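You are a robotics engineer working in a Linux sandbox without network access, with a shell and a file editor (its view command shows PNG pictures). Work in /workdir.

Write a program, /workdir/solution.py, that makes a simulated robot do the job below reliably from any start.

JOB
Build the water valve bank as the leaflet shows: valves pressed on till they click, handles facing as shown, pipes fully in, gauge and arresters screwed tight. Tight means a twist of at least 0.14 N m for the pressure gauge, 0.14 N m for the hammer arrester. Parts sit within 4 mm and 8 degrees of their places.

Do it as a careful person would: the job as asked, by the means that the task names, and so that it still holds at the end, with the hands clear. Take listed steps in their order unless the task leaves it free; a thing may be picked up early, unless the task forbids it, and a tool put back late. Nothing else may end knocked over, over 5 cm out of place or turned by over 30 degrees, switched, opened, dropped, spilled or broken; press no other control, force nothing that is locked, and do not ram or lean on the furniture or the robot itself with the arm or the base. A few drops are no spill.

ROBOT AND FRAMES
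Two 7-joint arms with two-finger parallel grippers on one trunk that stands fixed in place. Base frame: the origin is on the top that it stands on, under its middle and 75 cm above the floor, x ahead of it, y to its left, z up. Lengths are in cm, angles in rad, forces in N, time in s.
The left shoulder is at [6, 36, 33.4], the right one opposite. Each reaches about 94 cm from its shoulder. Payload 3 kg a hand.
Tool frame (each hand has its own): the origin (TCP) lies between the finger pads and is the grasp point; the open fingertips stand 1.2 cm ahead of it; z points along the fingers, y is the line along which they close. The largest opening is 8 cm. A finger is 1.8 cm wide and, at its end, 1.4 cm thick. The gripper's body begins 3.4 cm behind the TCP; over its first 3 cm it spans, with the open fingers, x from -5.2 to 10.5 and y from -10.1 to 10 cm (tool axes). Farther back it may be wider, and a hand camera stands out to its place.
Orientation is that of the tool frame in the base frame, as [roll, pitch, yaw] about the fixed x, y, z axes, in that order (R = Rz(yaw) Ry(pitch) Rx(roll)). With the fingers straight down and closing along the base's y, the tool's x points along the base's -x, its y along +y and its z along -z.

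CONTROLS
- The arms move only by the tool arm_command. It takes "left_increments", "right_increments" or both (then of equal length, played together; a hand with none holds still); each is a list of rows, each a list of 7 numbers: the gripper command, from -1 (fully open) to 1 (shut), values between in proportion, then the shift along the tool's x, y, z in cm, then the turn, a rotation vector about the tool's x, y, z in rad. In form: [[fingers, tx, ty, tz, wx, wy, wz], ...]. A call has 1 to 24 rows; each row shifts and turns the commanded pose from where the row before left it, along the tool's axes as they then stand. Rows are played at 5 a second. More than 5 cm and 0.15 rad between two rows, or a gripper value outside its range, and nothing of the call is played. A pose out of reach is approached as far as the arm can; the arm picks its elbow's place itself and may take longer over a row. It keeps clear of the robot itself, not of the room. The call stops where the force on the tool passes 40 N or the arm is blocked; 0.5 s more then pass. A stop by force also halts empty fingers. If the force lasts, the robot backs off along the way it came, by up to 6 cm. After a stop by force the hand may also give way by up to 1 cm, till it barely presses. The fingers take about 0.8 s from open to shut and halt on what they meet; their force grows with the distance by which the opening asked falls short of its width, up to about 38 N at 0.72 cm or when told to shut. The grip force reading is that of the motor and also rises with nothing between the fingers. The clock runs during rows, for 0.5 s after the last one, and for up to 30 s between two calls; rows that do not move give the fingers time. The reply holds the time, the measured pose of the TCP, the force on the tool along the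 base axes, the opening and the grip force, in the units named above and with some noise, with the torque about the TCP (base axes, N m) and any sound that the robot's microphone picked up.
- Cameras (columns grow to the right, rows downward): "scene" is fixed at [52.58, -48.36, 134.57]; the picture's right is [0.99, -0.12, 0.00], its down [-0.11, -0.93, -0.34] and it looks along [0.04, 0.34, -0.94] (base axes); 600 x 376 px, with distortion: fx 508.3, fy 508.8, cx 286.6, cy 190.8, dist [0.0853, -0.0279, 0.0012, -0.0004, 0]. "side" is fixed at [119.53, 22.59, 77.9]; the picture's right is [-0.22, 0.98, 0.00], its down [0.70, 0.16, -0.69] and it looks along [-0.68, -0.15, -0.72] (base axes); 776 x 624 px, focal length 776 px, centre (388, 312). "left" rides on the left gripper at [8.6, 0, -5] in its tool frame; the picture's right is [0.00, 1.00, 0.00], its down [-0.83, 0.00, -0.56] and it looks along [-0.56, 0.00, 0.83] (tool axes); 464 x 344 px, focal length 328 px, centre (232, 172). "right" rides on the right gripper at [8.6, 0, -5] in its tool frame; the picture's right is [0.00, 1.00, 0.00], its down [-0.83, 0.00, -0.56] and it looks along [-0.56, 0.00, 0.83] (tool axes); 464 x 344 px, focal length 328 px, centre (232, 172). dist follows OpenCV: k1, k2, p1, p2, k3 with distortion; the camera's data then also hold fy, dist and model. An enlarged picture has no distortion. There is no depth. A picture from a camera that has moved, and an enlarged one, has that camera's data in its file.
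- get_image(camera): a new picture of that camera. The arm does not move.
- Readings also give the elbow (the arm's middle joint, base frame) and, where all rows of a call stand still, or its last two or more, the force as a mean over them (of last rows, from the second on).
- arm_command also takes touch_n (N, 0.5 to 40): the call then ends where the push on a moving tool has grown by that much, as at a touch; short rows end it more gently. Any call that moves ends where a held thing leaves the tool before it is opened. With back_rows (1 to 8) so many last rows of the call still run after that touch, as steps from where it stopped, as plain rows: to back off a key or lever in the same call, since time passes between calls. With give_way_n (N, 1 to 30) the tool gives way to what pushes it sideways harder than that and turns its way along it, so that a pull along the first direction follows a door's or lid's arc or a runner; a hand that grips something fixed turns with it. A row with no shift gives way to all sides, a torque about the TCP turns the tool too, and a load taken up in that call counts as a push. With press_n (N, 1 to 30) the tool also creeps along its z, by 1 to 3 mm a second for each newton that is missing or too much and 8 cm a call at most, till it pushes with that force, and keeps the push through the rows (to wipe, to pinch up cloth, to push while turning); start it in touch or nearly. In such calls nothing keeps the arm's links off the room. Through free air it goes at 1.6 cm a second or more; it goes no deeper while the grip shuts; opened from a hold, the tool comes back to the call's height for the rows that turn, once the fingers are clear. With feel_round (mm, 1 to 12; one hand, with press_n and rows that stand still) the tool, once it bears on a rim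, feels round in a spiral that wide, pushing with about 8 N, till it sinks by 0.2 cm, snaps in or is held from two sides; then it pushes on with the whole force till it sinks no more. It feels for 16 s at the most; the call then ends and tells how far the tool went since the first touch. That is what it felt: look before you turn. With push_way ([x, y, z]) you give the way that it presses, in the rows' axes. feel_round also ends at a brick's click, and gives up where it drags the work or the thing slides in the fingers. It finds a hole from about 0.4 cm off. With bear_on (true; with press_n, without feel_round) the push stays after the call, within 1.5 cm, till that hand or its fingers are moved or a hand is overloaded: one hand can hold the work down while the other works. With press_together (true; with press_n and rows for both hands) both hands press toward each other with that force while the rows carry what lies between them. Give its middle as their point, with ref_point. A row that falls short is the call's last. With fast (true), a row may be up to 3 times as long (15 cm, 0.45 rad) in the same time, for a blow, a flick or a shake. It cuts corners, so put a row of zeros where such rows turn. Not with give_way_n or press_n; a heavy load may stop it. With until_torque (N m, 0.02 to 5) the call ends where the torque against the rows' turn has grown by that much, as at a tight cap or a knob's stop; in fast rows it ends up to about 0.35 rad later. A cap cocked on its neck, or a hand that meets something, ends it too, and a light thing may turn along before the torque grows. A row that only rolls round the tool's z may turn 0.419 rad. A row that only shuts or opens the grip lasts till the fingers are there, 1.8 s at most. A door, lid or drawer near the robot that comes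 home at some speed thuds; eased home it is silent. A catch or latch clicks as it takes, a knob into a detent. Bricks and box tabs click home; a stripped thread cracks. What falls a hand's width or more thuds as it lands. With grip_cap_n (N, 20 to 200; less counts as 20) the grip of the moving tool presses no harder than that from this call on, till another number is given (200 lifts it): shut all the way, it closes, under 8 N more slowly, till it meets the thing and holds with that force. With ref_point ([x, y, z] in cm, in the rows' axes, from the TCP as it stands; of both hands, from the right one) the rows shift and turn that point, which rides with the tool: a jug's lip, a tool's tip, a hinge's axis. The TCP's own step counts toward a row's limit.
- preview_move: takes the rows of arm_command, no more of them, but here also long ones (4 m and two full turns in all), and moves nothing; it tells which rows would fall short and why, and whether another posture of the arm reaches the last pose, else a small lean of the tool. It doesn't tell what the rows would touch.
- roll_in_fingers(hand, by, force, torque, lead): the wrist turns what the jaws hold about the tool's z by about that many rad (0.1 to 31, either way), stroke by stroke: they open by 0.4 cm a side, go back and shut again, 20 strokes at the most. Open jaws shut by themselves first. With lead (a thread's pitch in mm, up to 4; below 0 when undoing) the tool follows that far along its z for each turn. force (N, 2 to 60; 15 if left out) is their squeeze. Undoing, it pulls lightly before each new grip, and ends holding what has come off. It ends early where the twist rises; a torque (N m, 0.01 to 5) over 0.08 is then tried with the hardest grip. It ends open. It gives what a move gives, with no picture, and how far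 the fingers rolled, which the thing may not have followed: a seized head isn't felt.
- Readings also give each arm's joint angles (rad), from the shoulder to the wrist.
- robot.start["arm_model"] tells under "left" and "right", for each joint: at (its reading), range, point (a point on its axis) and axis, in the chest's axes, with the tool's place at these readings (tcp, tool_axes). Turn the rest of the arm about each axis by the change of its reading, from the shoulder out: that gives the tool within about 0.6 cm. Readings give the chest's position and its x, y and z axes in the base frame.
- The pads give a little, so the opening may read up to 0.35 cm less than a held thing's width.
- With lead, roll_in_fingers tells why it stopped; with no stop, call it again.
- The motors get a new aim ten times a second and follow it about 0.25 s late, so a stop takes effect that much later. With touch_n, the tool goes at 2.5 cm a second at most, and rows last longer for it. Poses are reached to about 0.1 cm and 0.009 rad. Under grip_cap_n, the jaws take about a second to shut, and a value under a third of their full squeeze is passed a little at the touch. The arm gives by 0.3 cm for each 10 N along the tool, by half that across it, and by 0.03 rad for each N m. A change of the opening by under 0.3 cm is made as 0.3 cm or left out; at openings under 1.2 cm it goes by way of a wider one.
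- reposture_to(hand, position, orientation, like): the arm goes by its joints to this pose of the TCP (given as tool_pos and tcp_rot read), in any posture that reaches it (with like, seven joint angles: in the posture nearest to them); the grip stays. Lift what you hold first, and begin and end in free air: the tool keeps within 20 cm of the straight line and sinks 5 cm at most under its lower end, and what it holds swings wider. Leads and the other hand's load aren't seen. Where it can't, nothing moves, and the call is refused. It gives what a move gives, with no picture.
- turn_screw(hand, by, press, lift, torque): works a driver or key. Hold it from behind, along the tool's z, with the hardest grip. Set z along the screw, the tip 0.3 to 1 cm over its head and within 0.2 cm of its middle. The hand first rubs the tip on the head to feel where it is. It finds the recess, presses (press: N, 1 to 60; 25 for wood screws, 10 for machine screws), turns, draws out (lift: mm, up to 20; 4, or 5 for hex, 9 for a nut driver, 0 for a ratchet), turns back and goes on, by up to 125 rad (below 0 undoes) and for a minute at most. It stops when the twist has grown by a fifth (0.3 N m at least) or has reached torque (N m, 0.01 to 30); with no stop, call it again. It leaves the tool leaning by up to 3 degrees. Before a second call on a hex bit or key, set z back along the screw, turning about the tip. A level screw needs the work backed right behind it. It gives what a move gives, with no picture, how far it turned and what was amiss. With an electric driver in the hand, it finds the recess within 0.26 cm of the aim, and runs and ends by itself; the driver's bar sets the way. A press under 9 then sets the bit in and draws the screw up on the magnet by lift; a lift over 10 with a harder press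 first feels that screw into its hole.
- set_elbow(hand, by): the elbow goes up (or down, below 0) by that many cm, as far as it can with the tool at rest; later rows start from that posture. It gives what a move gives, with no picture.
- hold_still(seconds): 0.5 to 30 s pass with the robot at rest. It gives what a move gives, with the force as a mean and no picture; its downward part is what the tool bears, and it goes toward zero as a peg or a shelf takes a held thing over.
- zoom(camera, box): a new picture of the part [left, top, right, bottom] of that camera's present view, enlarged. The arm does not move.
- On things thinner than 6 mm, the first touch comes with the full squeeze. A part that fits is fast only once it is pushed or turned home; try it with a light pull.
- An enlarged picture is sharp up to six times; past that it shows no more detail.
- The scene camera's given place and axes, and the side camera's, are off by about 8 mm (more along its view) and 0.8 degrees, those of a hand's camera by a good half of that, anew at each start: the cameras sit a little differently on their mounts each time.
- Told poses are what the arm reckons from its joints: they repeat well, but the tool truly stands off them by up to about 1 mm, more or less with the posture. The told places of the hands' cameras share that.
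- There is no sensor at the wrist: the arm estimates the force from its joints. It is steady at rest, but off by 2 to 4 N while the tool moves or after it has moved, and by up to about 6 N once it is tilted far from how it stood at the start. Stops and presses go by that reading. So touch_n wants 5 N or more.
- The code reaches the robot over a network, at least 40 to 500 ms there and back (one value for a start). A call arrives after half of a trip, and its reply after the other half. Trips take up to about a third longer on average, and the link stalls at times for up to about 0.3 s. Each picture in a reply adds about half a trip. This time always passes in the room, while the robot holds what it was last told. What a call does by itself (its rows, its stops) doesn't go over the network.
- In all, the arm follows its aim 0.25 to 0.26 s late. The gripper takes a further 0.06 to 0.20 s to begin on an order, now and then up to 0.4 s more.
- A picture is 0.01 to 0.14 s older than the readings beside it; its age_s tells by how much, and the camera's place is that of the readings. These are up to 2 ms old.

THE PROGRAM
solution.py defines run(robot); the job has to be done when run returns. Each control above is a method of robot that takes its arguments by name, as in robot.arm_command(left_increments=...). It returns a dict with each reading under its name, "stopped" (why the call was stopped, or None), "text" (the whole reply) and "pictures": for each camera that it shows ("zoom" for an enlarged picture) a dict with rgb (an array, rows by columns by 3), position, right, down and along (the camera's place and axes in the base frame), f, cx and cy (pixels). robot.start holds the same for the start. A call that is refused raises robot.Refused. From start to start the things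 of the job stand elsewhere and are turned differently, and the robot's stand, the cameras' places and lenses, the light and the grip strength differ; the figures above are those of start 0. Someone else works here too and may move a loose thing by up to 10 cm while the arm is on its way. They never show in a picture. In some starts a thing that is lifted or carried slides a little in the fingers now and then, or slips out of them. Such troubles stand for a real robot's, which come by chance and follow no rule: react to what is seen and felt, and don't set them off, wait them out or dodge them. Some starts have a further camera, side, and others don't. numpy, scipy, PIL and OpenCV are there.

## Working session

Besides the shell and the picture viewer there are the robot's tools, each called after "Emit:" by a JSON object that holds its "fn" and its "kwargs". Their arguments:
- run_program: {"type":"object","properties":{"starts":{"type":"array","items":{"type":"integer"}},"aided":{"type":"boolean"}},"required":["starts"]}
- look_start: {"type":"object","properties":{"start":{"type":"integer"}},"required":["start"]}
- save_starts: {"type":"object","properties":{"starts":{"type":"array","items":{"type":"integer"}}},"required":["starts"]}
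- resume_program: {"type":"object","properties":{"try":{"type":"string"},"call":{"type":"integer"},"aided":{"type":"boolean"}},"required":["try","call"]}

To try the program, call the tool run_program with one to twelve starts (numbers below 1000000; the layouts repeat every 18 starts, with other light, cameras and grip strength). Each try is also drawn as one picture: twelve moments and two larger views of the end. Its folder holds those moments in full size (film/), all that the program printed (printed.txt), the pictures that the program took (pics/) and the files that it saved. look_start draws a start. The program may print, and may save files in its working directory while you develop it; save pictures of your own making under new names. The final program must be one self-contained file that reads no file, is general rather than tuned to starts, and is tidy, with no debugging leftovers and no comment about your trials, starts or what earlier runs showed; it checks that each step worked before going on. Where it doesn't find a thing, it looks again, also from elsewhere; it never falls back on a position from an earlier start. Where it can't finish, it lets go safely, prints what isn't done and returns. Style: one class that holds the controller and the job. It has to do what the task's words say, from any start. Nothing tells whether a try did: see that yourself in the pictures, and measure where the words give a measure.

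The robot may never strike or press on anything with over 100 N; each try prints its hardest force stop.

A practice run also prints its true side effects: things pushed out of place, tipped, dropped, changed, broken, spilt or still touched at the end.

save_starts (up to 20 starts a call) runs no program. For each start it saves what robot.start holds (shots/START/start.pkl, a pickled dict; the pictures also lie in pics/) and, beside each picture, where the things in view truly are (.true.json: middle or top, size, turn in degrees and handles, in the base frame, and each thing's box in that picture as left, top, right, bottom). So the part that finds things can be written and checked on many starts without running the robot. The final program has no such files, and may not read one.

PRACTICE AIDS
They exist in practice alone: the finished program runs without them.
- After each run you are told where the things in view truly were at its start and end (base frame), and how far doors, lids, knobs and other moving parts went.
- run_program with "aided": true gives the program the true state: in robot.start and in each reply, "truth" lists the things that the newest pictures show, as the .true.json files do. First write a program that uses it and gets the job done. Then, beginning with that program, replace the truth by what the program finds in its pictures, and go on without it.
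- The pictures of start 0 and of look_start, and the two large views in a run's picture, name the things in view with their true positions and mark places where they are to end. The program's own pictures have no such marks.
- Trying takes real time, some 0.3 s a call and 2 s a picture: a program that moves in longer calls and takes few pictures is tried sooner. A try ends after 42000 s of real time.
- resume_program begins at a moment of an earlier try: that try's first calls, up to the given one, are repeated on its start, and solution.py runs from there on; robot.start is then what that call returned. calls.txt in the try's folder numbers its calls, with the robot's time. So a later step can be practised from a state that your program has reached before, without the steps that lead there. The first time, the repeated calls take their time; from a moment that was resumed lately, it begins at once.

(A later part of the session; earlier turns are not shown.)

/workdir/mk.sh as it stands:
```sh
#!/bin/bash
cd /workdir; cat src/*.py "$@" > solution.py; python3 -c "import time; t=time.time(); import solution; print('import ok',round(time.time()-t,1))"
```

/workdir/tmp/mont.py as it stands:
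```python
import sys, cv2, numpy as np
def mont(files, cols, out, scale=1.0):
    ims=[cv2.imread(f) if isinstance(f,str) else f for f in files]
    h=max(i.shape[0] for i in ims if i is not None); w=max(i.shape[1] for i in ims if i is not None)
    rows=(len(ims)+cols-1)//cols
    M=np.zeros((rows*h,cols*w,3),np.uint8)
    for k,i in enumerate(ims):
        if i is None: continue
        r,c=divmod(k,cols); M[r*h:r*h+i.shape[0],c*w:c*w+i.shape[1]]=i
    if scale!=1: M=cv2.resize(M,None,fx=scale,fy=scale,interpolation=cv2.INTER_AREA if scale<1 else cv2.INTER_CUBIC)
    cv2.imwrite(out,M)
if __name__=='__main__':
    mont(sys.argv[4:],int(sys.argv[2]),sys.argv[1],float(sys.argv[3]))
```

```bash
cd /workdir && cat src/35_search.py; cat runs/036_start288/printed.txt; wc -l runs/036_start288/calls.txt; ls runs/036_start288 runs/036_start288/pics | head -40
```

```text
def pinned(thing, view, others, way):
    """The share found in place of those edges that would show a shift of the thing along the way."""
    if (edges := expected_edges(view, thing, others)) is None:
        return 0.0
    scale = scale_at(view, apply(thing.pose, edges.points.mean(0)))
    found, trust, clear = measured_edges(view, thing, edges, max(round(0.15 * scale), 3))
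    trust *= ramp(np.abs(slopes(view, thing, edges)[0][:, :3] @ (way @ thing.pose[:3, :3])) / scale, 0.1, 0.25)
    return trust @ ((clear > 0.3) & (np.abs(found) < 1 + 0.08 * scale)) / max(trust.sum(), 5)


def tone_map(view, tone, blur):
    """Where the picture shows the tone; a bright bevel shows as a sharp change of colour."""
    if tone == BEVEL:
        contrast = cv2.morphologyEx(view.rgb, cv2.MORPH_GRADIENT, np.ones((3, 3)))
        return cv2.GaussianBlur(ramp(contrast.max(2) / (view.rgb.mean(2) + 60), 0.1, 0.35), (0, 0), blur)
    return cv2.GaussianBlur(likeness(view.rgb, tone), (0, 0), blur)


def key_pixels(view, key, spacing):
    """Pixels that show the key tone, about `spacing` apart."""
    peaks = cv2.dilate(tone_map(view, key, 0.7), np.ones((spacing, spacing)))[::spacing, ::spacing]
    return np.argwhere(peaks > (0.65 if key == WHITE else 0.5))[:, ::-1] * float(spacing)


def on_level(view, pixels, heights):
    eye, rays = rays_of(view, pixels)
    return eye + rays * ((heights - eye[2]) / np.minimum(rays[:, 2], -1e-3))[:, None]


def guesses(view, kind, rest, pixels, blur, grounds=()):
    """Resting poses that put an anchor of the kind on one of the pixels, with their scores, best first.

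    A pose scores where the faces it turns to the camera show their tones, and loses where the key
    tone goes on past its outline. Without grounds, things rest on the table.
    """
    points, normals, tones = kind.skin
    shuffled = np.random.default_rng(0).permutation(len(points))
    groups = [(tone, worth, shuffled[tones[shuffled] == tone][:90])
              for tone, worth in {**TRUST, BEVEL: 0.5}.items() if (tones == tone).sum() > 8]
    maps = {tone: tone_map(view, tone, blur) for tone, _, _ in groups}
    rim = shuffled[tones[shuffled] == rest.key]
    eye, total, found = camera_pose(view)[:3, 3], sum(worth for _, worth, _ in groups), []

    def shown(tone, places, weights):
        spots = project(view, places)
        values = np.where(in_picture(view, spots), sampled(maps[tone], spots), 0.3)
        return (values * weights).sum(1) / (weights.sum(1) + 0.5)

    for anchor in rest.anchors:
        heights = np.full(len(pixels), apply(rest.pose, anchor)[2])
        heights += ground_under(grounds, on_level(view, pixels, heights + BOARD_TOP), -FOOT)
        spots = on_level(view, pixels, heights)
        toward = (eye - spots) / np.linalg.norm(eye - spots, axis=1)[:, None]
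        for angle in around(rest.headings):
            axes = rot(angle * Z) @ rest.pose[:3, :3]
            offsets, ways = (points - anchor) @ axes.T, normals @ axes.T
            score = np.zeros(len(spots))
            for tone, worth, chosen in groups:
                chosen = chosen[(ways[chosen] @ toward.T).max(1) > 0.2]
                if len(chosen):
                    score += worth / total * shown(tone, spots[:, None] + offsets[chosen],
                                                   np.maximum(toward @ ways[chosen].T, 0))
            edge = rim[np.abs(ways[rim] @ toward.T).min(1) < 0.4][:40]
            if len(edge):
                score -= 0.6 * shown(rest.key, spots[:, None] + offsets[edge] + 0.6 * ways[edge],
                                     np.abs(toward @ ways[edge].T) < 0.4)
            found += [(score[k], frame(spots[k] - axes @ anchor, axes), pixels[k])
                      for k in np.argsort(-score)[:25 + 600 // rest.headings] if score[k] > 0.1]
    return sorted(found, key=lambda guess: -guess[0])


def ground_under(grounds, points, inset=0.0):
    """Height of the table or the grounds, which are the board and the manifold's plate, below each point."""
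    heights = np.zeros(len(points))
    for ground, top in zip(grounds, (BOARD_TOP, PLATE_TOP)):
        slab, local = ground.shape[0], apply(inverse(ground.pose), points) * (1, 1, 0)
        heights[outside(slab, local + slab.middle[2] * Z) < -inset] = top
    return heights


def level_freedom(thing):
    return freedom(thing, (3, 3, 0.001), (1e-4, 1e-4, 0.1))


def part_freedom(thing, shift, turn, axes, pivot):
    """Like `freedom`, but a round part keeps its spin, which no picture shows."""
    _, pose, information = freedom(thing, shift, turn, axes, pivot)
    information[5, 5] += 0 if thing.kind.handle else 1e6
    return thing, pose, information


def copy_of(thing, turn=0.0):
    return body(thing.shape, thing.pose @ turned(turn * Z), kind=thing.kind)


def middle_of(thing):
    return apply(thing.pose, thing.kind.middle)


def upright(thing):
    return abs(thing.pose[2, 2]) > 0.99


def headroom(thing, grounds):
    """How far the part is above the ground; negative if it would be sunk into it."""
    points = apply(thing.pose, thing.kind.skin.points[::2])
    return (points[:, 2] - ground_under(grounds, points, 0.4)).min()


def settle(thing, views, grounds, others, spans=(0.8, 0.4, 0.2, 0.12), height=0.25):
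    """Fits a resting part to the views. A standing one is put right on the ground."""
    middle = thing.kind.middle
    if not upright(thing):
        free = part_freedom(thing, (1.5, 1.5, height), (0.25, 0.25, 0.4), np.eye(4), middle)
        return fit(thing, views, others, [free], spans) * (abs(thing.pose[2, 2]) < 0.75)
    for stage in (spans[:1], spans[1:]) if spans[1:] else (spans,):
        level = ground_under(grounds, middle_of(thing)[None], -FOOT)[0]
        thing.pose = raised(thing.pose, level + middle[2] - middle_of(thing)[2])
        match = fit(thing, views, others, [part_freedom(thing, (1.5, 1.5, 0.01), (0.002, 0.002, 0.4), np.eye(4), middle)], stage)
        if match < 0.25:
            break
    return match


def bed(thing, views, grounds, others):
    """Lays a part that lies all but flat right on the ground, if the views allow; pictures tell depth badly."""
    levels = ground_under(grounds, apply(thing.pose, thing.kind.core), 0.2)
    middle = middle_of(thing) * (1, 1, 0) + (levels[0] + thing.kind.girth) * Z
    if abs(thing.pose[2, 2]) < 0.12 and np.ptp(levels) == 0 and abs(middle[2] - middle_of(thing)[2]) < 0.6:
        flat = copy_of(thing)
        flat.pose = frame(middle, axes_from(thing.pose[:3, 2] * (1, 1, 0), thing.pose[:3, 0])) @ frame(-thing.kind.middle)
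        level = frame(axes=axes_from(flat.pose[:3, 2], Z))
        free = part_freedom(flat, (0.04, 0.5, 0.5), (0.1, 0.01, 0.2), level, thing.kind.middle)
        if fit(flat, views, others, [free], (0.3, 0.2, 0.12)) > thing.match - 0.08:
            thing.pose = flat.pose


def agreement(thing, views, others):
    """The area on which the views bear out the part's key tone, less that on which they don't."""
    total, key = 0.0, thing.kind.rests[0].key
    for view in views:
        if (grid := pixel_grid(view, thing, 700)) is not None:
            _, owner, tone = cast(view, [thing, *others, *view.screens], grid)
            shown = likeness(sampled(view.rgb, grid), key).ravel()[(owner == 0) & (tone == key)]
            total += (2 * shown - 1).sum() * ((grid[1, 1, 0] - grid[0, 0, 0]) / scale_at(view, middle_of(thing))) ** 2
    return total


def in_sight(view, thing, others):
    """The share of the part's length that the view shows."""
    spots = project(view, apply(thing.pose, thing.kind.core))
    return (in_picture(view, spots, 6) & (cast(view, [thing, *others, *view.screens], spots)[1] == 0)).mean()


def overlaps(thing, others):
    return clearance(apply(thing.pose, thing.kind.core), others, 0.3) < 0.2


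def unexplained(view, key, pixels, known, margin):
    """Which of the pixels lie clear of the screens and of the key tone on known things."""
    halo = margin * np.array([(0, 0), (1, 0), (-1, 0), (0, 1), (0, -1)])
    _, owner, tone = cast(view, view.screens + known, pixels[:, None] + halo)
    return ~((tone == key) | (tone == COPPER) & (key == BRASS) | ((tone == PLAIN) & (owner < len(view.screens)))).reshape(-1, 5).any(1)


def hints_in(view, kind, rest, grounds, known, tries=5):
    """Likely parts of the kind, resting that way, that the view shows besides the known things."""
    scale = min(scale_at(view, on_level(view, view.size[None] / 2, np.zeros(1))[0]), 25)
    pixels = key_pixels(view, rest.key, max(2, round(0.45 * scale)))
    spots = apply(inverse(grounds[0].pose), on_level(view, pixels, np.full(len(pixels), 2.0)))
    pixels = pixels[(np.abs(spots[:, :2] - (0, 8)) < (60, 32)).all(1)]
    if len(pixels):
        pixels = pixels[unexplained(view, rest.key, pixels, known, 0.35 * scale)]
    tried, found = [], []
    for _, pose, pixel in guesses(view, kind, rest, pixels, max(0.7, 0.15 * scale), grounds) if len(pixels) else ():
        ends, thing = apply(pose, [kind.middle, rest.anchors[0]]), body(kind.shape, pose, kind=kind)
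        if len(tried) == tries + len(found):
            break
        if (any(np.abs(ends - other).max() < 1.3 and abs(pose[:3, 2] @ axis) > 0.9 for other, axis in tried)
                or cast(view, found, pixel)[1][0] >= 0 or clearance(apply(pose, kind.core), known, 0) < -0.4
                or in_sight(view, thing, known) < 0.45):
            continue
        tried.append((ends, pose[:3, 2]))
        thing.match = settle(thing, [view], grounds, known + found)
        if thing.match > 0.5 and not overlaps(thing, known + found):
            found.append(thing)
    return found


def confirmed(thing, views, grounds, others):
    """A copy of the part fitted to all views that show it; one view alone counts for less."""
    views = [view for view in views if in_sight(view, thing, others) > 0.45]
    height = 0.5 if len(views) > 1 else 0.25
    best = copy_of(thing)
    best.match = settle(best, views, grounds, others, height=height)
    if thing.kind.handle and best.match > 0.4:
        def merit(other):
            return agreement(other, views, others) + 4 * min(headroom(other, grounds) + 0.3, 0)

        rolled = max((copy_of(best, roll) for roll in around(20)), key=merit)
        if gap(rolled.pose, best.pose)[1] > 0.1:
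            rolled.match = settle(rolled, views, grounds, others, height=height)
            best = max(best, rolled, key=lambda other: merit(other) + 5 * other.match)
    bed(best, views, grounds, others)
    best.match -= 0.12 * (len(views) < 2) + 0.4 * max(-0.4 - headroom(best, grounds), 0)
    return best


def new_parts(views, kinds, usual, grounds, known):
    """Parts that the views agree on besides the known things, resting in their usual ways or not."""
    found, doubtful = [], []

    def weigh(hints, enough):
        for hint in sorted(hints, key=lambda thing: -thing.match):
            if hint.match > 0.45 and not overlaps(hint, found):
                thing = confirmed(hint, views, grounds, known + found)
                if not overlaps(thing, known + found):
                    (found if thing.match > enough else doubtful).append(thing)

    for view, kind in itertools.product(views, kinds):
        for rest in kind.rests[::-1]:
            if rest.usual == usual:
                weigh(hints_in(view, kind, rest, grounds, known + found), 0.76)
    weigh(list(doubtful), 0.6)
    return sorted(found, key=lambda thing: -thing.match)


def wrong_way_up(valve, view, others):
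    """Whether a close view shows the valve's foot where its top was taken to be.

    Two fine seams run round its body, and they lie half a millimetre nearer to the foot.
    """
    valve = copy_of(valve)
    fit(valve, [view], others, [part_freedom(valve, 0.2, 0.05, None, valve.kind.middle)], (0.3, 0.15, 0.08))
    heights, eye = np.arange(-1.3, 1.3, 0.01), apply(inverse(valve.pose), camera_pose(view)[:3, 3])
    facing = np.array([heading(math.atan2(eye[1], eye[0]) + angle) for angle in np.linspace(-1, 1, 41)])
    points = apply(valve.pose, valve.kind.middle + 1.34 * facing[:, None] + heights[:, None] * Z)
    spots, depths = project(view, points), apply(inverse(camera_pose(view)), points[:, ::20])[..., 2]
    nearest = cast(view, [valve, *others, *view.screens], spots[:, ::20])[0].reshape(depths.shape)
    shown = (np.abs(nearest - depths) < 0.1).all(1) & in_picture(view, spots).all(1)
    if shown.sum() < 10:
        return False
    light = np.log(sampled(view.rgb, spots[shown]).mean(2) + 25)
    lines = np.minimum(np.abs(light - median_filter(light, (1, 21), mode="nearest")), 0.2).mean(0)
    seams = [np.argmax(lines * side) for side in (heights < 0, heights > 0)]
    return lines[seams].min() > 0.04 and abs(np.ptp(heights[seams]) - 1.475) < 0.05 and heights[seams].mean() > 0.01


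def manifold_in(view):
    """The manifold's pose as the view shows it, or None."""
    scale = scale_at(view, on_level(view, view.size[None] / 2, np.zeros(1))[0])
    pixels = key_pixels(view, RED, max(2, round(0.5 * scale)))[:6000]
    if not len(pixels):
        return None
    for _, pose, _ in guesses(view, MANIFOLD, MANIFOLD.rests[0], pixels, max(1.5, 0.4 * scale))[:3]:
        bank = body(MANIFOLD.shape, pose)
        match = fit(bank, [view], [], [level_freedom(bank), freedom(view.station, 0.9, 0.015)], (2, 1, 0.5))
        view.station.pose = np.eye(4)
        if match > 0.55:
            return bank.pose
    return None


def leaflet_in(view, board):
    """The leaflet, sought behind the board as the outline with the whitest inside; and how clear it is."""
    along, up = np.linspace(-20, 20, 21), np.linspace(1, 30, 16)
    rim = [(x, height, 0, way) for x in along for height, way in ((0, 1), (31, -1))]
    rim = np.array(rim + [(side * 21.3, height, -side, 0) for height in up for side in (-1, 1)])
    sheet = np.array([X, (0, 0.5, 0.866)])
    white = cv2.GaussianBlur(likeness(view.rgb, WHITE), (0, 0), 1.0)
    best = (0.0, None)
    for angle, y in itertools.product(np.arange(-0.6, 0.6, 0.03), np.arange(18, 36, 0.6)):
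        poses = np.array([board.pose @ frame((x, y, 0), rot(angle * Z)) for x in np.arange(-16, 16, 0.8)])
        inner, outer = (project(view, apply(poses, (rim[:, :2] + step * rim[:, 2:]) @ sheet)) for step in (0.6, -0.6))
        seen = in_picture(view, inner) & in_picture(view, outer)
        contrast = np.clip(sampled(white, inner) - sampled(white, outer), -0.1, 0.4) * np.minimum(sampled(white, inner), 1)
        scores = (contrast * seen).sum(1) / (seen.sum(1) + 15)
        best = max(best, (scores.max(), poses[scores.argmax()]), key=lambda guess: guess[0])
    return best


red valve at port 1: the left arm did not get through (stopped (left hand): the held thing left the tool; the commanded pose is now the measured one)
red valve at port 2: the left hand did not arrive (stopped in row 4 (left hand): the force on the tool changed by as much as was asked; the commanded pose now lies on the row's line, as far along as the tool got)
red valve at port 2: the left hand did not arrive (stopped in row 4 (left hand): the force on the tool changed by as much as was asked; the commanded pose now lies on the row's line, as far along as the tool got)
red valve at port 2: the left hand did not arrive (stopped in row 4 (left hand): the force on the tool changed by as much as was asked; the commanded pose now lies on the row's line, as far along as the tool got)
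red valve at port 2: the left hand did not arrive (stopped in row 4 (left hand): the force on the tool changed by as much as was asked; the commanded pose now lies on the row's line, as far along as the tool got)
red valve at port 2: the left hand did not arrive (stopped in row 4 (left hand): the force on the tool changed by as much as was asked; the commanded pose now lies on the row's line, as far along as the tool got)
red valve at port 2: the left hand did not arrive (stopped in row 4 (left hand): the force on the tool changed by as much as was asked; the commanded pose now lies on the row's line, as far along as the tool got)
red valve at port 2: the left hand did not arrive (stopped in row 4 (left hand): the force on the tool changed by as much as was asked; the commanded pose now lies on the row's line, as far along as the tool got)
red valve at port 2: the left hand did not arrive (stopped in row 4 (left hand): the force on the tool changed by as much as was asked; the commanded pose now lies on the row's line, as far along as the tool got)
Stopped: the red valve at port 2 could not be mounted
Clearing the hands: the left hand did not arrive (stopped in row 4 (left hand): the force on the tool changed by as much as was asked; the commanded pose now lies on the row's line, as far along as the tool got)
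Clearing the hands: the left hand did not arrive (stopped in row 4 (left hand): the force on the tool changed by as much as was asked; the commanded pose now lies on the row's line, as far along as the tool got)
Clearing the hands: the left hand did not arrive (stopped in row 4 (left hand): the force on the tool changed by as much as was asked; the commanded pose now lies on the row's line, as far along as the tool got)
Not done: red valve at port 2, red valve at port 3, blue valve at port 1, blue valve at port 2, blue valve at port 3, blue valve at port 4, red pipe at port 1, red pipe at port 2, red pipe at port 3, blue pipe at port 1, blue pipe at port 2, blue pipe at port 3, blue pipe at port 4
388 runs/036_start288/calls.txt
runs/036_start288:
calls.txt
film
film.png
pics
printed.txt
solution.py

runs/036_start288/pics:
000_left.json
000_left.png
000_right.json
000_right.png
000_scene.json
000_scene.png
000_side.json
000_side.png
006_zoom.json
006_zoom.png
007_zoom.json
007_zoom.png
008_zoom.json
008_zoom.png
009_zoom.json
009_zoom.png
010_zoom.json
010_zoom.png
011_zoom.json
011_zoom.png
012_zoom.json
012_zoom.png
016_right.json
016_right.png
019_right.json
019_right.png
021_right.json
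021_right.png
024_right.json
024_right.png
027_zoom.json
```

```bash
cd /workdir && ls dev; cat rs.sh; sed -n 1,60p dev/real.py; sed -n 215,388p runs/036_start288/calls.txt | cut -c1-110
```

```text
base.py
data.py
dimfit.py
dry.py
e1.py
e2.py
e3.py
e4.py
e5.py
e6.py
e7.py
g1.py
log.py
off.py
real.py
sub.py
truth.py
vis.py
#!/bin/bash
# rs.sh RUN CALL: dev build that resumes
cd /workdir; sed "s/^RESUME=None/RESUME=('$1',$2)/" dev/log.py > tmp/log_rs.py; ./mk.sh tmp/log_rs.py
import sys,os,glob,pickle,time
os.environ['OMP_NUM_THREADS']='1'
exec(''.join(open(f).read() for f in sorted(glob.glob('/workdir/src/*.py')))); exec(open('/workdir/dev/log.py').read())
def toolof(st,h): return frame(st[h+"_tool_pos"],Rotation.from_euler("xyz",st[h+"_tcp_rot"]).as_matrix())
def park_all(j):
    for h in HANDS:
        set_pose(j,h,PARKING[h]); j.parked[h]=j.link_bodies(h,j.joints(h))
def set_pose(j,h,pose,q=None):
    if q is None: q=j.posture_for(h,[pose],[])[0]
    j.reading[h+'_joint angles']=q; j.reading[h+'_tool_pos']=pose[:3,3]; j.reading[h+'_tcp_rot']=Rotation.from_matrix(pose[:3,:3]).as_euler('xyz')
def real(run,call=None):
    S=pickle.load(open(f'/workdir/runs/{run}/states.pkl','rb')); j=ValveBankJob(SimpleNamespace(start=S['start']))
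    j.__dict__.update(load_state(S[S['last'] if call is None else call])); park_all(j); return j
def draw(j,res,n,s=6):
    im=np.full((46*s,96*s,3),235,np.uint8); P=lambda p:(np.array([(p[...,0]+50)*s,(28-p[...,1])*s]).T*16).astype(np.int32)
    col={RED:(0,0,200),BLUE:(200,60,0),DARK:(60,60,60),BRASS:(0,170,200),COPPER:(40,100,190),WOOD:(150,190,215),PLAIN:(200,200,200),WHITE:(255,255,255),STEEL:(170,170,170),BEVEL:(170,170,170)}
    for b in [j.leaflet,j.stand,j.board,j.bank,j.rack]+j.loose+j.mounted:
        for pc in sorted(b.shape,key=lambda pc:pc.corners[:,2].max()):
            c=tuple(int(x*.8) for x in col[pc.tone]) if b is j.rack else col[pc.tone]
            cv2.fillConvexPoly(im,cv2.convexHull(P(apply(inverse(MTRUE)@b.pose,pc.corners))),c,cv2.LINE_AA,4)
    for p,t in res:
        q=P(apply(inverse(MTRUE),middle_of(p)))//16; cv2.putText(im,t,(q[0]-20,q[1]-12),0,.42,(255,255,255),3); cv2.putText(im,t,(q[0]-20,q[1]-12),0,.42,(0,110,0),1)
    cv2.putText(im,str(n),(500,25),0,.8,(0,0,0),2); return im
R20=sorted(os.path.basename(p) for p in glob.glob('/workdir/runs/020_start*'))
sys.path.insert(0,'/workdir/tmp')
from mont import mont
np.set_printoptions(precision=3,suppress=True,linewidth=170)
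_LOGS={}
def logof(run):
    if run not in _LOGS: _LOGS[run]=(pickle.load(open(f'/workdir/runs/{run}/log.pkl','rb')),pickle.load(open(f'/workdir/runs/{run}/states.pkl','rb'))['start'])
    return _LOGS[run]
_J={}
def at(run,n):
    """job as it stood just after picture n was taken, and that view"""
    L,start=logof(run); e=next(e for e in L if e['n']==n)
    if run not in _J: _J[run]=ValveBankJob(SimpleNamespace(start=start))
    j=_J[run]; j.__dict__.update(load_state(e['state'])); j.reading.update(e['st']); j.e=e
    pic=dict(e['pic']); pic['rgb']=cv2.imdecode(pic['rgb'],1)
    for h,hold in j.held.items(): hold.part.pose=j.tool(h)@hold.grip
    j.call=lambda *a,**k: {'pictures':{e['cam']:pic,'zoom':pic}}
    return j,j.look(e['cam'])
def overlay(view,bodies,k=2,others=(),cols=((0,255,0),(0,255,255),(255,0,255))):
    im=cv2.resize(np.clip(view.rgb,0,255).astype(np.uint8)[:,:,::-1].copy(),None,fx=k,fy=k,interpolation=cv2.INTER_CUBIC)
    for i,b in enumerate(bodies):
        e=expected_edges(view,b,list(others))
        if e is None: continue
        for p in project(view,apply(b.pose,e.points)):
            cv2.circle(im,(int(((p[0]+.5)*k-.5)*16),int(((p[1]+.5)*k-.5)*16)),int(6*k),cols[i%len(cols)],-1,cv2.LINE_AA,4)
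    return im
def quality(view,bodies,others=(),k=2,span=.15,crop=None):
    im=cv2.resize(np.clip(view.rgb,0,255).astype(np.uint8)[:,:,::-1].copy(),None,fx=k,fy=k,interpolation=cv2.INTER_CUBIC); P=[]
    for b in bodies:
        e=expected_edges(view,b,without(list(bodies)+list(others),b))
        if e is None: continue
        sc=scale_at(view,apply(b.pose,e.points.mean(0))); f,tr,cl=measured_edges(view,b,e,int(np.clip(span*sc,2,40)))
        for p,a,t,c in zip(project(view,apply(b.pose,e.points)),f,tr,cl):
            if t>0: P.append(p); cv2.circle(im,(int(((p[0]+.5)*k-.5)*16),int(((p[1]+.5)*k-.5)*16)),int(6*k),(255,0,255) if c<.3 else (0,255,0) if abs(a)<1+.05*sc else (0,255,255),-1,cv2.LINE_AA,4)
    if crop and P:
        c=(np.min(P,0)+np.max(P,0))/2*k; im=cv2.getRectSubPix(im,crop,(float(c[0]),float(c[1])))
    return im
215 694.0 s zoom
216 694.3 s zoom
217 694.5 s zoom
218 694.8 s zoom
219 695.1 s zoom
220 695.4 s zoom
221 699.9 s reposture_to
222 700.1 s get_image
223 702.6 s reposture_to
224 702.8 s get_image
225 706.5 s reposture_to
226 710.0 s reposture_to
227 710.1 s get_image
228 713.9 s reposture_to
229 714.0 s get_image
230 716.5 s reposture_to
231 716.7 s get_image
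232 721.1 s reposture_to
233 721.3 s get_image
234 724.2 s reposture_to
235 726.4 s reposture_to
236 748.7 s zoom
237 749.0 s zoom
238 749.2 s zoom
239 749.5 s zoom
240 749.8 s zoom
241 750.1 s zoom
242 754.8 s reposture_to
243 755.0 s get_image
244 757.8 s reposture_to
245 757.9 s get_image
246 760.7 s reposture_to
247 760.9 s get_image
248 765.6 s reposture_to
249 768.0 s reposture_to
250 768.2 s get_image
251 770.6 s reposture_to
252 770.8 s get_image
253 775.8 s reposture_to
254 776.0 s get_image
255 778.8 s reposture_to
256 781.3 s reposture_to
257 805.0 s zoom
258 805.3 s zoom
259 805.6 s zoom
260 805.9 s zoom
261 806.2 s zoom
262 806.5 s zoom
263 809.6 s reposture_to
264 809.8 s get_image
265 812.1 s reposture_to
266 812.3 s get_image
267 814.7 s reposture_to
268 816.7 s reposture_to
269 818.9 s reposture_to
270 819.1 s get_image
271 822.9 s reposture_to
272 826.2 s reposture_to
273 826.4 s get_image
274 829.9 s reposture_to
275 833.1 s reposture_to
276 833.3 s get_image
277 836.6 s reposture_to
278 836.8 s get_image
279 839.7 s reposture_to
280 842.2 s reposture_to
281 867.9 s reposture_to
282 870.5 s reposture_to
283 871.6 s arm_command
284 871.8 s get_image
285 873.5 s zoom
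286 875.2 s arm_command
287 875.4 s get_image
288 878.7 s arm_command
289 880.4 s arm_command
290 882.2 s arm_command
291 883.4 s arm_command
292 884.9 s arm_command
293 885.1 s get_image
294 892.2 s reposture_to
295 894.0 s reposture_to
296 894.2 s get_image
297 895.9 s arm_command
298 901.0 s reposture_to
299 902.5 s arm_command
300 902.6 s get_image
301 903.2 s get_image
302 904.7 s arm_command
303 906.4 s arm_command
304 907.6 s arm_command
305 908.9 s arm_command
306 910.8 s arm_command
307 911.0 s get_image
308 913.6 s reposture_to
309 916.5 s reposture_to
310 920.4 s reposture_to
311 920.6 s get_image
312 922.4 s arm_command
313 926.2 s arm_command
314 926.3 s get_image
315 928.1 s arm_command
316 928.3 s get_image
317 929.6 s arm_command
318 932.0 s arm_command
319 934.3 s arm_command
320 936.6 s arm_command
321 938.9 s arm_command
322 939.1 s get_image
323 940.5 s arm_command
324 941.9 s arm_command
325 942.3 s get_image
326 944.1 s arm_command
327 952.9 s reposture_to
328 955.0 s reposture_to
329 958.7 s reposture_to
330 961.4 s reposture_to
331 962.5 s arm_command
332 962.7 s get_image
333 964.3 s zoom
334 965.8 s arm_command
335 966.0 s get_image
336 969.5 s arm_command
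337 971.4 s arm_command
338 973.0 s arm_command
339 974.3 s arm_command
340 976.5 s arm_command
341 976.7 s get_image
342 993.0 s reposture_to
343 994.2 s reposture_to
344 998.8 s arm_command
345 1000.1 s arm_command
346 1001.5 s arm_command
347 1006.2 s reposture_to
348 1010.7 s arm_command
349 1011.9 s arm_command
350 1013.2 s arm_command
351 1018.1 s reposture_to
352 1022.5 s arm_command
353 1023.8 s arm_command
354 1025.1 s arm_command
355 1029.9 s reposture_to
356 1034.3 s arm_command
357 1035.6 s arm_command
358 1037.0 s arm_command
359 1041.9 s reposture_to
360 1046.4 s arm_command
361 1047.6 s arm_command
362 1048.9 s arm_command
363 1053.8 s reposture_to
364 1058.3 s arm_command
365 1059.6 s arm_command
366 1060.9 s arm_command
367 1065.9 s reposture_to
368 1070.4 s arm_command
369 1071.7 s arm_command
370 1073.0 s arm_command
371 1078.0 s reposture_to
372 1082.4 s arm_command
373 1083.7 s arm_command
374 1085.0 s arm_command
375 1089.7 s reposture_to
376 1094.1 s arm_command
377 1095.5 s arm_command
378 1096.8 s arm_command
379 1101.5 s reposture_to
380 1106.0 s arm_command
381 1107.3 s arm_command
382 1108.6 s arm_command
383 1113.3 s reposture_to
384 1117.7 s arm_command
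385 1118.8 s arm_command
386 1119.9 s arm_command
387 1121.4 s arm_command
388 1122.6 s arm_command
```

```bash
cd /workdir && cat src/20_models.py; cat dev/log.py
```

```text
# ---------------------------------------------------------------- the kit
# The manifold's frame: x along the bars toward the end studs, y from COLD to HOT, z up from the table.

BOARD_TOP, PLATE_TOP, SEAT_HEIGHT, PIPE_HEIGHT = 0.9, 2.17, 6.5, 10.2
BARS = {RED: 4.65, BLUE: -4.65}
PORTS = {RED: (-13.55, -8.03, -2.5), BLUE: (-13.55, -8.03, -2.5, 3.02)}
GAUGE_STUD, END_STUD = 5.25, 13.3
FOOT = 0.6  # a standing part whose middle is this near to the board cannot be beside it
TIGHT = 0.14  # N m


def manifold_shape():
    shape = [block(DARK, (-17.25, 17.25), (-8.5, 8.5), (BOARD_TOP, PLATE_TOP), 0.2)]
    for tone, y in BARS.items():
        bar = dict(at=(0, y, 4.25), axis=X)
        shape += [block(tone, (-2.55, 2.55), (y - 3.68, y - 2.2), (2.0, PLATE_TOP + 0.02)),
                  rod(COPPER, -15.8, 15.76, 1.38, **bar), rod(BRASS, -16.92, -15.8, 1.68, sides=6, **bar)]
        for x in (-10.79, 9.27):
            shape += [block(tone, (x - 0.72, x + 0.72), (y - 1.92, y + 1.92), (1.8, 4.53), 0.15),
                      rod(tone, x - 0.67, x + 0.67, 1.5, **bar)]
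        for x in PORTS[tone]:
            shape += [rod(COPPER, 4.25, SEAT_HEIGHT, 1.14, at=(x, y, 0)),
                      lathe(COPPER, [(SEAT_HEIGHT, 0.74), (8.33, 0.74), (8.68, 0.6)], at=(x, y, 0))]
        for x in (END_STUD, GAUGE_STUD) if tone == RED else (END_STUD,):
            shape += [rod(BRASS, 5.1, SEAT_HEIGHT, 1.18, at=(x, y, 0), sides=6, phase=math.pi / 6),
                      rod(BRASS, SEAT_HEIGHT, 7.68, 0.54, at=(x, y, 0))]
    return shape


def rack_shape():
    pegs = [*itertools.product((-22.5, -29.25, -36.05), (-6.72, 1.32)), (-26.2, 9.05),
            (35.1, 4.8), (22.3, 3.45), (27.9, 3.45)]
    collars = [*itertools.product((22.5, 27.5, 32.5), (-8.25, -2.87)), (37.2, -5.6)]
    return ([rod(WOOD, BOARD_TOP, 2.55, 0.68, at=(x, y, 0), sides=12) for x, y in pegs]
            + [rod(WOOD, BOARD_TOP, 2.9, 1.4, at=(x, y, 0), sides=12) for x, y in collars])


def valve_shape(tone):
    return [block(tone, (1.96, 2.77), (-0.49, 0.49), (1.23, 4.77), 0.22), rod(tone, 0.18, 0.7, 1.4),
            rod(tone, 5.3, 5.82, 1.4), rod(BRASS, 0, 6, 1.34), rod(STEEL, -0.01, 6.01, 0.9, sides=16),
            rod(BRASS, 1.2, 2.0, 0.43, at=3 * Z, axis=X, sides=12)]


def pipe_shape(tone):
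    return [lathe(tone, [(0.01, 0.6), (0.15, 0.74), (9.85, 0.74), (9.99, 0.6)]), rod(DARK, 0, 10, 0.45, sides=16)]


def gauge_shape():
    return [rod(WHITE, 4.7, 4.88, 2.34, sides=32), rod(BRASS, 0, 1.4, 1.2), rod(DARK, -0.01, 1, 0.6, sides=12),
            rod(BRASS, 1.4, 2.53, 0.69, sides=12), rod(STEEL, 2.52, 2.6, 2.24, sides=32),
            lathe(BEVEL, [(2.53, 2.24), (2.85, 2.5)], sides=32), rod(STEEL, 2.85, 4.5, 2.5, sides=32),
            lathe(BEVEL, [(4.5, 2.5), (4.87, 2.34)], sides=32)]


def arrester_shape():
    return [rod(WHITE, 4.6, 7.1, 1.24), rod(BRASS, 0, 1.2, 1.17),
            lathe(COPPER, [(1.2, 0.92), (2.3, 1.18), (8.88, 1.18), (9.6, 0.9), (9.7, 0.4)])]


Rest = namedtuple("Rest", "pose headings key anchors usual")


def resting(shape, turns, headings, anchors, usual=False):
    """How the shape, turned in that order, rests on the level z = 0.

    With it go the number of headings to try, and the solids whose tone gives it away in a picture.
    """
    pose = np.eye(4)
    for turn in turns:
        pose = turned(turn) @ pose
    return Rest(raised(pose, -apply(pose, corners_of(shape))[:, 2].min()), headings, shape[anchors[0]].tone,
                [shape[k].middle for k in anchors], usual)


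def pattern(name, shape, rests, **more):
    """What it takes to find a shape in a picture."""
    size = np.ptp(corners_of(shape), axis=0).max()
    return SimpleNamespace(name=name, shape=shape, skin=skin(shape, max(0.45, size / 35)), rests=rests, **more)


QUARTER = math.pi / 2
MOUNT, PASS, SHIFT = range(3)
Grasp = namedtuple("Grasp", "pose width use cost")


def grasps(use, width, heights, spins, pitches=around(24), depths=(0, 0.35, 0.7), offset=0.0):
    """Tool poses in a part's frame: closing across its axis, pitched away from it, stopping short by a depth.

    They serve to MOUNT the part, to PASS it to the other hand, or just to SHIFT it to a better place.
    """
    return [Grasp(frame(height * Z + math.copysign(offset, math.cos(spin)) * heading(spin), rot((spin - QUARTER) * Z))
                  @ backed(turned((math.pi + pitch) * Y), depth), width, use, 2 * use + 2 * depth + 0.3 * k)
            for (k, height), spin, pitch, depth in itertools.product(enumerate(heights), spins, pitches, depths)]


def passing(width, heights, spins, least_pitch=1.3, **more):
    """Grasps that leave the part's top to the other hand, with the camera on the far side."""
    pitches = [pitch for pitch in around(24) if math.cos(pitch) < math.cos(least_pitch)]
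    return [grasp for grasp in grasps(PASS, width, heights, spins, pitches, **more) if grasp.pose[2, 0] < 0.01]


def round_grasps(width, top, low, low_width):
    return (grasps(MOUNT, width, [top], around(24), [0], (0, 0.5)) + passing(low_width, [low], around(24))
            + grasps(SHIFT, width, [top], around(24), [-0.17, -0.1, 0.1, 0.17, *around(24)], (0, 0.5)))


def valve_grasps():
    """A valve's body has ten flats, and turns in the fingers till they lie on two of them."""
    beside = [QUARTER + half + sign * offset for half in (0, math.pi) for sign in (-1, 1) for offset in (0.31, 0.84)]
    by_ends = [Grasp(frame(3 * Z, axes_from(heading(angle), heading(angle - QUARTER))) @ frame((aside, 0, -depth)),
                     6.0, SHIFT, 4 + depth + abs(aside))
               for angle in around(24) for aside in (-0.5, 0, 0.5) for depth in (0, 0.35, 0.7, 1.1, 1.4)]
    handle_in_view = [grasp._replace(cost=0.5 * (grasp.pose[0, 0] < 0))
                      for grasp in grasps(MOUNT, 2.7, [5.4], beside, [0], [0])]
    return (handle_in_view + by_ends + grasps(SHIFT, 2.7, (5.0, 2.0, 3.0, 4.0, 1.0), beside)
            + grasps(SHIFT, 4.15, (3.0, 2.2, 3.8, 1.4, 4.6), [0, math.pi], depths=(0, 0.3, 0.6, 0.9), offset=0.7)
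            + passing(4.15, (2.0, 2.5, 3.0), [0, math.pi], 1.5, depths=(0, 0.3, 0.6), offset=0.7)
            + passing(2.7, (2.0, 2.5, 3.0), beside))


# The hand may stand askew to a grasp by these turns, at a cost: shutting squares the part.
SKEWS = [(turned((roll, 0, yaw)), abs(roll) + 3 * abs(yaw)) for roll in (0, -0.15, 0.15, -0.3, 0.3) for yaw in (0, -0.2, 0.2)]


def end_over_end(length):
    return frame(length * Z, rot(math.pi * X))


def part(name, shape, rests, holds, entry, threaded=False, handle=False):
    """A kind of part; `entry` is how high above its seat it stands when it only just meets its mate.

    Only a pipe goes in by either end. A valve's ends look alike, but just one of them clicks.
    """
    length = corners_of(shape)[:, 2].max()
    flips = [np.eye(4)] if threaded or handle else [np.eye(4), end_over_end(length)]
    return pattern(name, shape, [resting(shape, *rest) for rest in rests], middle=length / 2 * Z,
                   core=np.linspace(0.15, 0.85, 6)[:, None] * length * Z, length=length, flips=flips,
                   girth=corners_of(shape)[:, 1].max(),
                   grasps=holds, entry=entry, threaded=threaded, handle=handle)


COLOUR_NAMES = {RED: "red", BLUE: "blue"}
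STANDING, LYING = ((), 1, [0], True), ([QUARTER * X], 48, [0])
VALVES = {tone: part(f"{colour} valve", valve_shape(tone), [((), 18, [0, 2], True), ([QUARTER * X, 0.3 * Y], 24, [0, 1], True)],
                     valve_grasps(), 2.18, handle=True) for tone, colour in COLOUR_NAMES.items()}
PIPES = {tone: part(f"{colour} pipe", pipe_shape(tone), [STANDING, LYING], round_grasps(1.5, 7.6, 4.0, 1.5), 2.3)
         for tone, colour in COLOUR_NAMES.items()}
GAUGE = part("gauge", gauge_shape(), [STANDING, ([math.pi * X], 1, [1]), ([1.08 * X], 24, [0]), ([QUARTER * X], 24, [0]),
                                      ([QUARTER * X], 24, [1])], round_grasps(5.0, 3.8, 0.7, 2.2), 1.18, threaded=True)
ARRESTER = part("arrester", arrester_shape(), [STANDING, LYING], round_grasps(2.4, 8.0, 4.2, 2.4), 1.18, threaded=True)
KINDS = [GAUGE, ARRESTER, *VALVES.values(), *PIPES.values()]

Seat = namedtuple("Seat", "name kind pose")


def leaflet_steps():
    """Every part's place on the manifold, in the leaflet's order. All handles point to the COLD side."""
    def seat(kind, where, x, tone, height=SEAT_HEIGHT):
        return Seat(f"{kind.name} {where}", kind, frame((x, BARS[tone], height), rot(-QUARTER * Z)))

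    steps = [seat(GAUGE, "on the HOT bar", GAUGE_STUD, RED), seat(ARRESTER, "on the HOT bar", END_STUD, RED),
             seat(ARRESTER, "on the COLD bar", END_STUD, BLUE)]
    for kinds, height in ((VALVES, SEAT_HEIGHT), (PIPES, PIPE_HEIGHT)):
        steps += [seat(kinds[tone], f"at port {k + 1}", x, tone, height)
                  for tone in (RED, BLUE) for k, x in enumerate(PORTS[tone])]
    return steps


STEPS = leaflet_steps()
BOARD = [block(WOOD, (-40, 40), (-11.5, 17.4), (0, BOARD_TOP))]
RACK = rack_shape()
MANIFOLD = pattern("manifold", manifold_shape(), [Rest(np.eye(4), 90, RED, [(0, 1.71, PLATE_TOP)], True)])
LEAFLET = [loft((0, (-21.5, 21.5), (0, 17)), (26, (-21.5, 21.5), (14.8, 17)), (28, (-20, 20), (16, 16.5)))]
BEHIND_BOARD = [loft((0, (-32, 24), (21.5, 45)), (28, (-32, 24), (35, 45)))]
TABLE = [block(PLAIN, (-60, 140), (-110, 110), (-5, 0))]


UNSEEN_TABLE = [block(PLAIN, (18, 110), (-45, 60), (0, 28))]
UNSEEN_PARTS = [block(PLAIN, (-45, 45), (-16, 20), (0, 11))]

# ======== dev only
import pickle, time, traceback, io, os
RESUME=None
def angle_between(a, b):
    return math.acos(float(np.clip(unit(a) @ unit(b), -1, 1)))
MTRUE=turned(math.pi/4*Z)@frame((40,-32.5,0))
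def R_(v,n=2): return np.round(np.asarray(v,float),n).tolist()
GLOBALS=[*KINDS,*STEPS,*(k.shape for k in KINDS),MANIFOLD.shape,BOARD,RACK,LEAFLET,BEHIND_BOARD,UNSEEN_PARTS,UNSEEN_TABLE,TABLE]
GID={id(g):k for k,g in enumerate(GLOBALS)}
def dump_state(j):
    b=io.BytesIO(); p=pickle.Pickler(b); p.persistent_id=lambda o: GID.get(id(o))
    d={k:v for k,v in j.__dict__.items() if k not in('robot','arms','stand','fixed_cameras','first_pictures','reading','parked','snags') and not callable(v)}
    p.dump(d); return b.getvalue()
def load_state(data):
    u=pickle.Unpickler(io.BytesIO(data)); u.persistent_load=lambda k: GLOBALS[k]; return u.load()
class Spy:
    def __init__(s,r): s.r=r; s.start=r.start; s.Refused=r.Refused; s.log=[]; s.stack=[]; s.st=dict(r.start); s.truth=r.start.get('truth'); s.n=0; s.states={}; s.fails=[]; s.seen=[]
    def __getattr__(s,name):
        def f(**kw):
            try: rep=getattr(s.r,name)(**kw)
            except s.r.Refused as e:
                print('   REFUSED',s.n,name,kw.get('hand'),R_(kw.get('position',0),0),str(e)[:150]); raise
            s.n+=1
            s.st.update({k:v for k,v in rep.items() if k!='pictures'})
            h=kw.get('hand') or ('left' if 'left_increments' in kw else 'right')
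            if name in('zoom','get_image'):
                if 'heard' in rep['text']: print('    .',s.n,'in picture',[l for l in rep['text'].split('\n') if 'heard' in l])
                s.truth=rep.get('truth'); j=s.job; pic=dict(list(rep['pictures'].values())[0])
                pic['rgb']=cv2.imencode('.jpg',np.asarray(pic['rgb'],np.uint8),[cv2.IMWRITE_JPEG_QUALITY,98,cv2.IMWRITE_JPEG_SAMPLING_FACTOR,cv2.IMWRITE_JPEG_SAMPLING_FACTOR_444])[1]
                s.log.append(dict(cam=kw['camera'],tag='/'.join(s.stack[1:]),n=s.n,step=len(j.mounted),pic=pic,truth=rep.get('truth'),st={k:v for k,v in s.st.items() if k.startswith(('left_','right_','time'))},state=dump_state(j),
                    mounts={k:m.pose for k,m in j.mounts.items()},mounted=[p.seat.name for p in j.mounted],taken={k:v.taken for k,v in j.held.items()},bank=j.bank.pose,board=j.board.pose,leaflet=j.leaflet.pose,loose=[(p.kind.name,p.pose) for p in j.loose],held={k:(v.part.kind.name,v.grip) for k,v in j.held.items()}))
            elif name!='preview_move':
                extra=[l for l in rep['text'].split('\n') if not l.startswith(('left_','right_','time','chest','truth','stops so far')) and l.strip() and 'joints allow' not in l]
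                opts={k:v for k,v in kw.items() if k in('touch_n','press_n','feel_round','until_torque','by')}
                d=np.abs(np.array(rep[h+'_joint angles'])-kw['like']).max() if 'like' in kw else 0
                if extra or d>.3 or 'press_n' in kw or 'by' in kw or s.stack[-1]=='screw_tight' and len(kw.get(h+'_increments',()))==3:
                    print(f"    . {s.n} t{rep['time']:.0f} {s.stack[-1]} {name[:4]} {h[0]} {opts} p{R_(rep[h+'_tool_pos'])} F{rep[h+'_force']} Tz{rep[h+'_wrist_torque'][2]} w{rep[h+'_width']}",f'dq{d:.1f}'*int(d>.3),[e[:150] for e in extra])
            return rep
        return f
def near_truth(spy,c,name):
    ts=[t for t in spy.truth or [] if name.split()[-1] in t['name'] and (name.split()[0] in t['name'])]
    return min(ts,key=lambda t:np.linalg.norm(np.subtract(t['centre'],c)),default=None)
def centre_of(p): return apply(p.pose,p.kind.middle+(.7*X if p.kind.handle else 0))
def err(spy,p):
    t=near_truth(spy,centre_of(p),p.kind.name)
    return '' if t is None else f"err{R_(centre_of(p)-t['centre'])} y{t['yaw']} t{t['tilt']}/{math.degrees(math.acos(np.clip(p.pose[2,2],-1,1))):.0f}"
def inM(p): return R_(apply(inverse(MTRUE),p),1)
LASTFIT=[0]; FITS=[]
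_fit=fit
def fit(*a,**k):
    LASTFIT[0]=_fit(*a,**k); FITS.append(LASTFIT[0]); return LASTFIT[0]
_wwu=wrong_way_up
def wrong_way_up(*a):
    r=_wwu(*a)
    if r: print('   REVERSED by seams')
    return r
def spied(robot):
    spy=Spy(robot)
    if RESUME:
        saved=pickle.load(open(f'/workdir/runs/{RESUME[0]}/states.pkl','rb')); now=robot.start; spy.start=saved['start']; spy.n=RESUME[1]
    j=ValveBankJob(spy); spy.job=j; cpu={}
    if RESUME:
        j.__dict__.update(load_state(saved[RESUME[1]])); j.reading.update(now); [t.__dict__.setdefault('doubts',0) for t in j.mounted]
    spy.states['start']=dict(spy.start)
    def wrap(name):
        f=getattr(j,name)
        def g(*a,**k):
            spy.stack.append(name); t=time.process_time(); nf=len(FITS)
            if name=='mount': print(f"== {a[0].name} call {spy.n} t{spy.st['time']} cpu {time.process_time():.0f}")
            if name in('mount','inspect') or name=='survey' and not j.held: spy.states[spy.n]=dump_state(j)
            try: r=f(*a,**k)
            except RuntimeError as e:
                if not hasattr(e,'told'):
                    e.told=1; print('   !!',spy.n,'/'.join(spy.stack[2:]),e,'fit',round(LASTFIT[0],2)); spy.fails.append((len(j.mounted),str(e)))
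                    if spy.fails.count(spy.fails[-1])>=4 or len(spy.fails)>16: raise ValueError('dev abort')
                raise
            finally: spy.stack.pop(); cpu[name]=cpu.get(name,0)+time.process_time()-t
            if name=='calibrate': d=inverse(MTRUE)@j.bank.pose; print('  bank',R_(d[:3,3]),R_(rotvec(d)[2],4),{k:R_(m.pose[:3,3]) if k in HANDS else bool(m.aligned) for k,m in j.mounts.items()},'leaflet',R_((inverse(MTRUE)@j.leaflet.pose)[:2,3],1),j.leaflet.shape is LEAFLET)
            if name=='survey': print('  survey',spy.n,'missing',[k.name for k in j.missing()],[(p.kind.name[:1]+p.kind.name.split()[-1][:1],inM(middle_of(p)),R_(p.match)) for p in j.loose if getattr(p,'match',1)<.75],f'{time.process_time()-t:.0f}s')
            if name=='plan_pick': print('  plan',r and (r.hand,r.part.kind.name,inM(middle_of(r.part)),'use',r.grasp.use,'w',r.grasp.width,round(r.opening,2),'lean',R_(angle_between(r.tool[:3,2],-Z)),'cost',R_(r.cost)),f'{time.process_time()-t:.1f}s')
            if name=='plan_meeting': print('  meeting',r and (inM(r.offer[:3,3]),R_(r.cost),R_(r.grasp.cost)),f'{time.process_time()-t:.1f}s')
            if name=='glance': print('  glance',spy.n,r,err(spy,a[1]),'loose',len(j.loose),'of',sum(j.needed(k) for k in KINDS))
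            if name=='check_hold': h=j.held[a[0]]; print(f"  hold {spy.n} {spy.stack[-1]} m{R_(FITS[nf:])}{' SLID' if h.taken is h.grip else ''} w{j.width(a[0])} tcp{R_(inverse(h.grip)[:3,3])} ax{R_(h.grip[:3,2],3)}",err(spy,h.part))
            if name in('draw_off','turn_over'): print('   !! note',spy.n,name,r)
            if name=='pick' and not r: p=a[0]; tl=p.part.pose@p.flip@p.grasp.pose@p.skew; print('  abort',spy.n,R_(gap(tl,p.tool)),'room',R_(grasp_rooms(tl[None],np.array([p.opening]),j.things())[0]),R_(tl[:3,3]-p.tool[:3,3]))
            if name=='put_down': print('  put',inM(middle_of(j.loose[-1])),R_(j.loose[-1].pose[2,2]))
            if name=='follow_bank': spy.bankfit=R_(FITS[nf:])
            if name=='aim': d=inverse(MTRUE)@j.bank.pose; print(f"   aim m{spy.bankfit} part-seat",R_(j.held[a[0]].part.pose[:3,3]-(r@j.held[a[0]].grip)[:3,3]),'bank',R_(d[:2,3]),R_(np.degrees(rotvec(d)[2]),1),'spin',R_(rotvec(r[:3,:3]@j.tool(a[0])[:3,:3].T),3))
            if name=='check_seat' and spy.stack[-1]!='inspect': d=inverse(a[1].seat.pose)@a[1].place; print(f"  offset {spy.n} {a[1].seat.name} m{spy.bankfit} {LASTFIT[0]:.2f} z{r[0]:.2f} spin{R_(np.degrees(rotvec(d)[2]),1)}",err(spy,a[1]))
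            if name=='check_seat' and spy.stack[-1]=='inspect': spy.seen=spy.seen+[f"{a[1].kind.name[0]}{a[1].kind.name.split()[-1][0]}{LASTFIT[0]:.2f}/{r[0]:.1f}/{math.degrees(r[1]):.0f}"]
            if name=='inspect': print('  inspect',spy.n,' '.join(spy.seen),'DUE' if not all(t.right for t in j.mounted) else ''); spy.seen=[]
            return r
        setattr(j,name,g)
    for n in 'work mount calibrate survey plan_pick plan_meeting glance check_hold aim check_seat follow_bank grip_again pick hand_over put_down set_on secure screw_tight press_home recover fetch travel peer find_bank align_fixed_cameras withdraw placing inspect retire pull_out turn_over draw_off'.split():
        if hasattr(j,n): wrap(n)
    return spy,j,cpu
def run(robot):
    import sys
    spy,j,cpu=spied(robot); out=sys.stdout; sys.stdout=open('trace.txt','w',buffering=1)
    try:
        if RESUME: spy.stack.append('work'); j.begin=lambda:None
        j.work()
    except Exception: traceback.print_exc(file=sys.stdout)
    finally:
        sys.stdout.close(); sys.stdout=out; L=open('trace.txt').read().split('\n')
        print('troubles',sum('!!' in l for l in L),[l[6:110] for l in L if '!!' in l][:3]); print(L[-2][:150])
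        pickle.dump(spy.log,open('log.pkl','wb')); pickle.dump(spy.states,open('states.pkl','wb')); print('cpu',round(time.process_time()),{k:round(v) for k,v in cpu.items() if v>40 and k not in('work','mount','fetch')})
```

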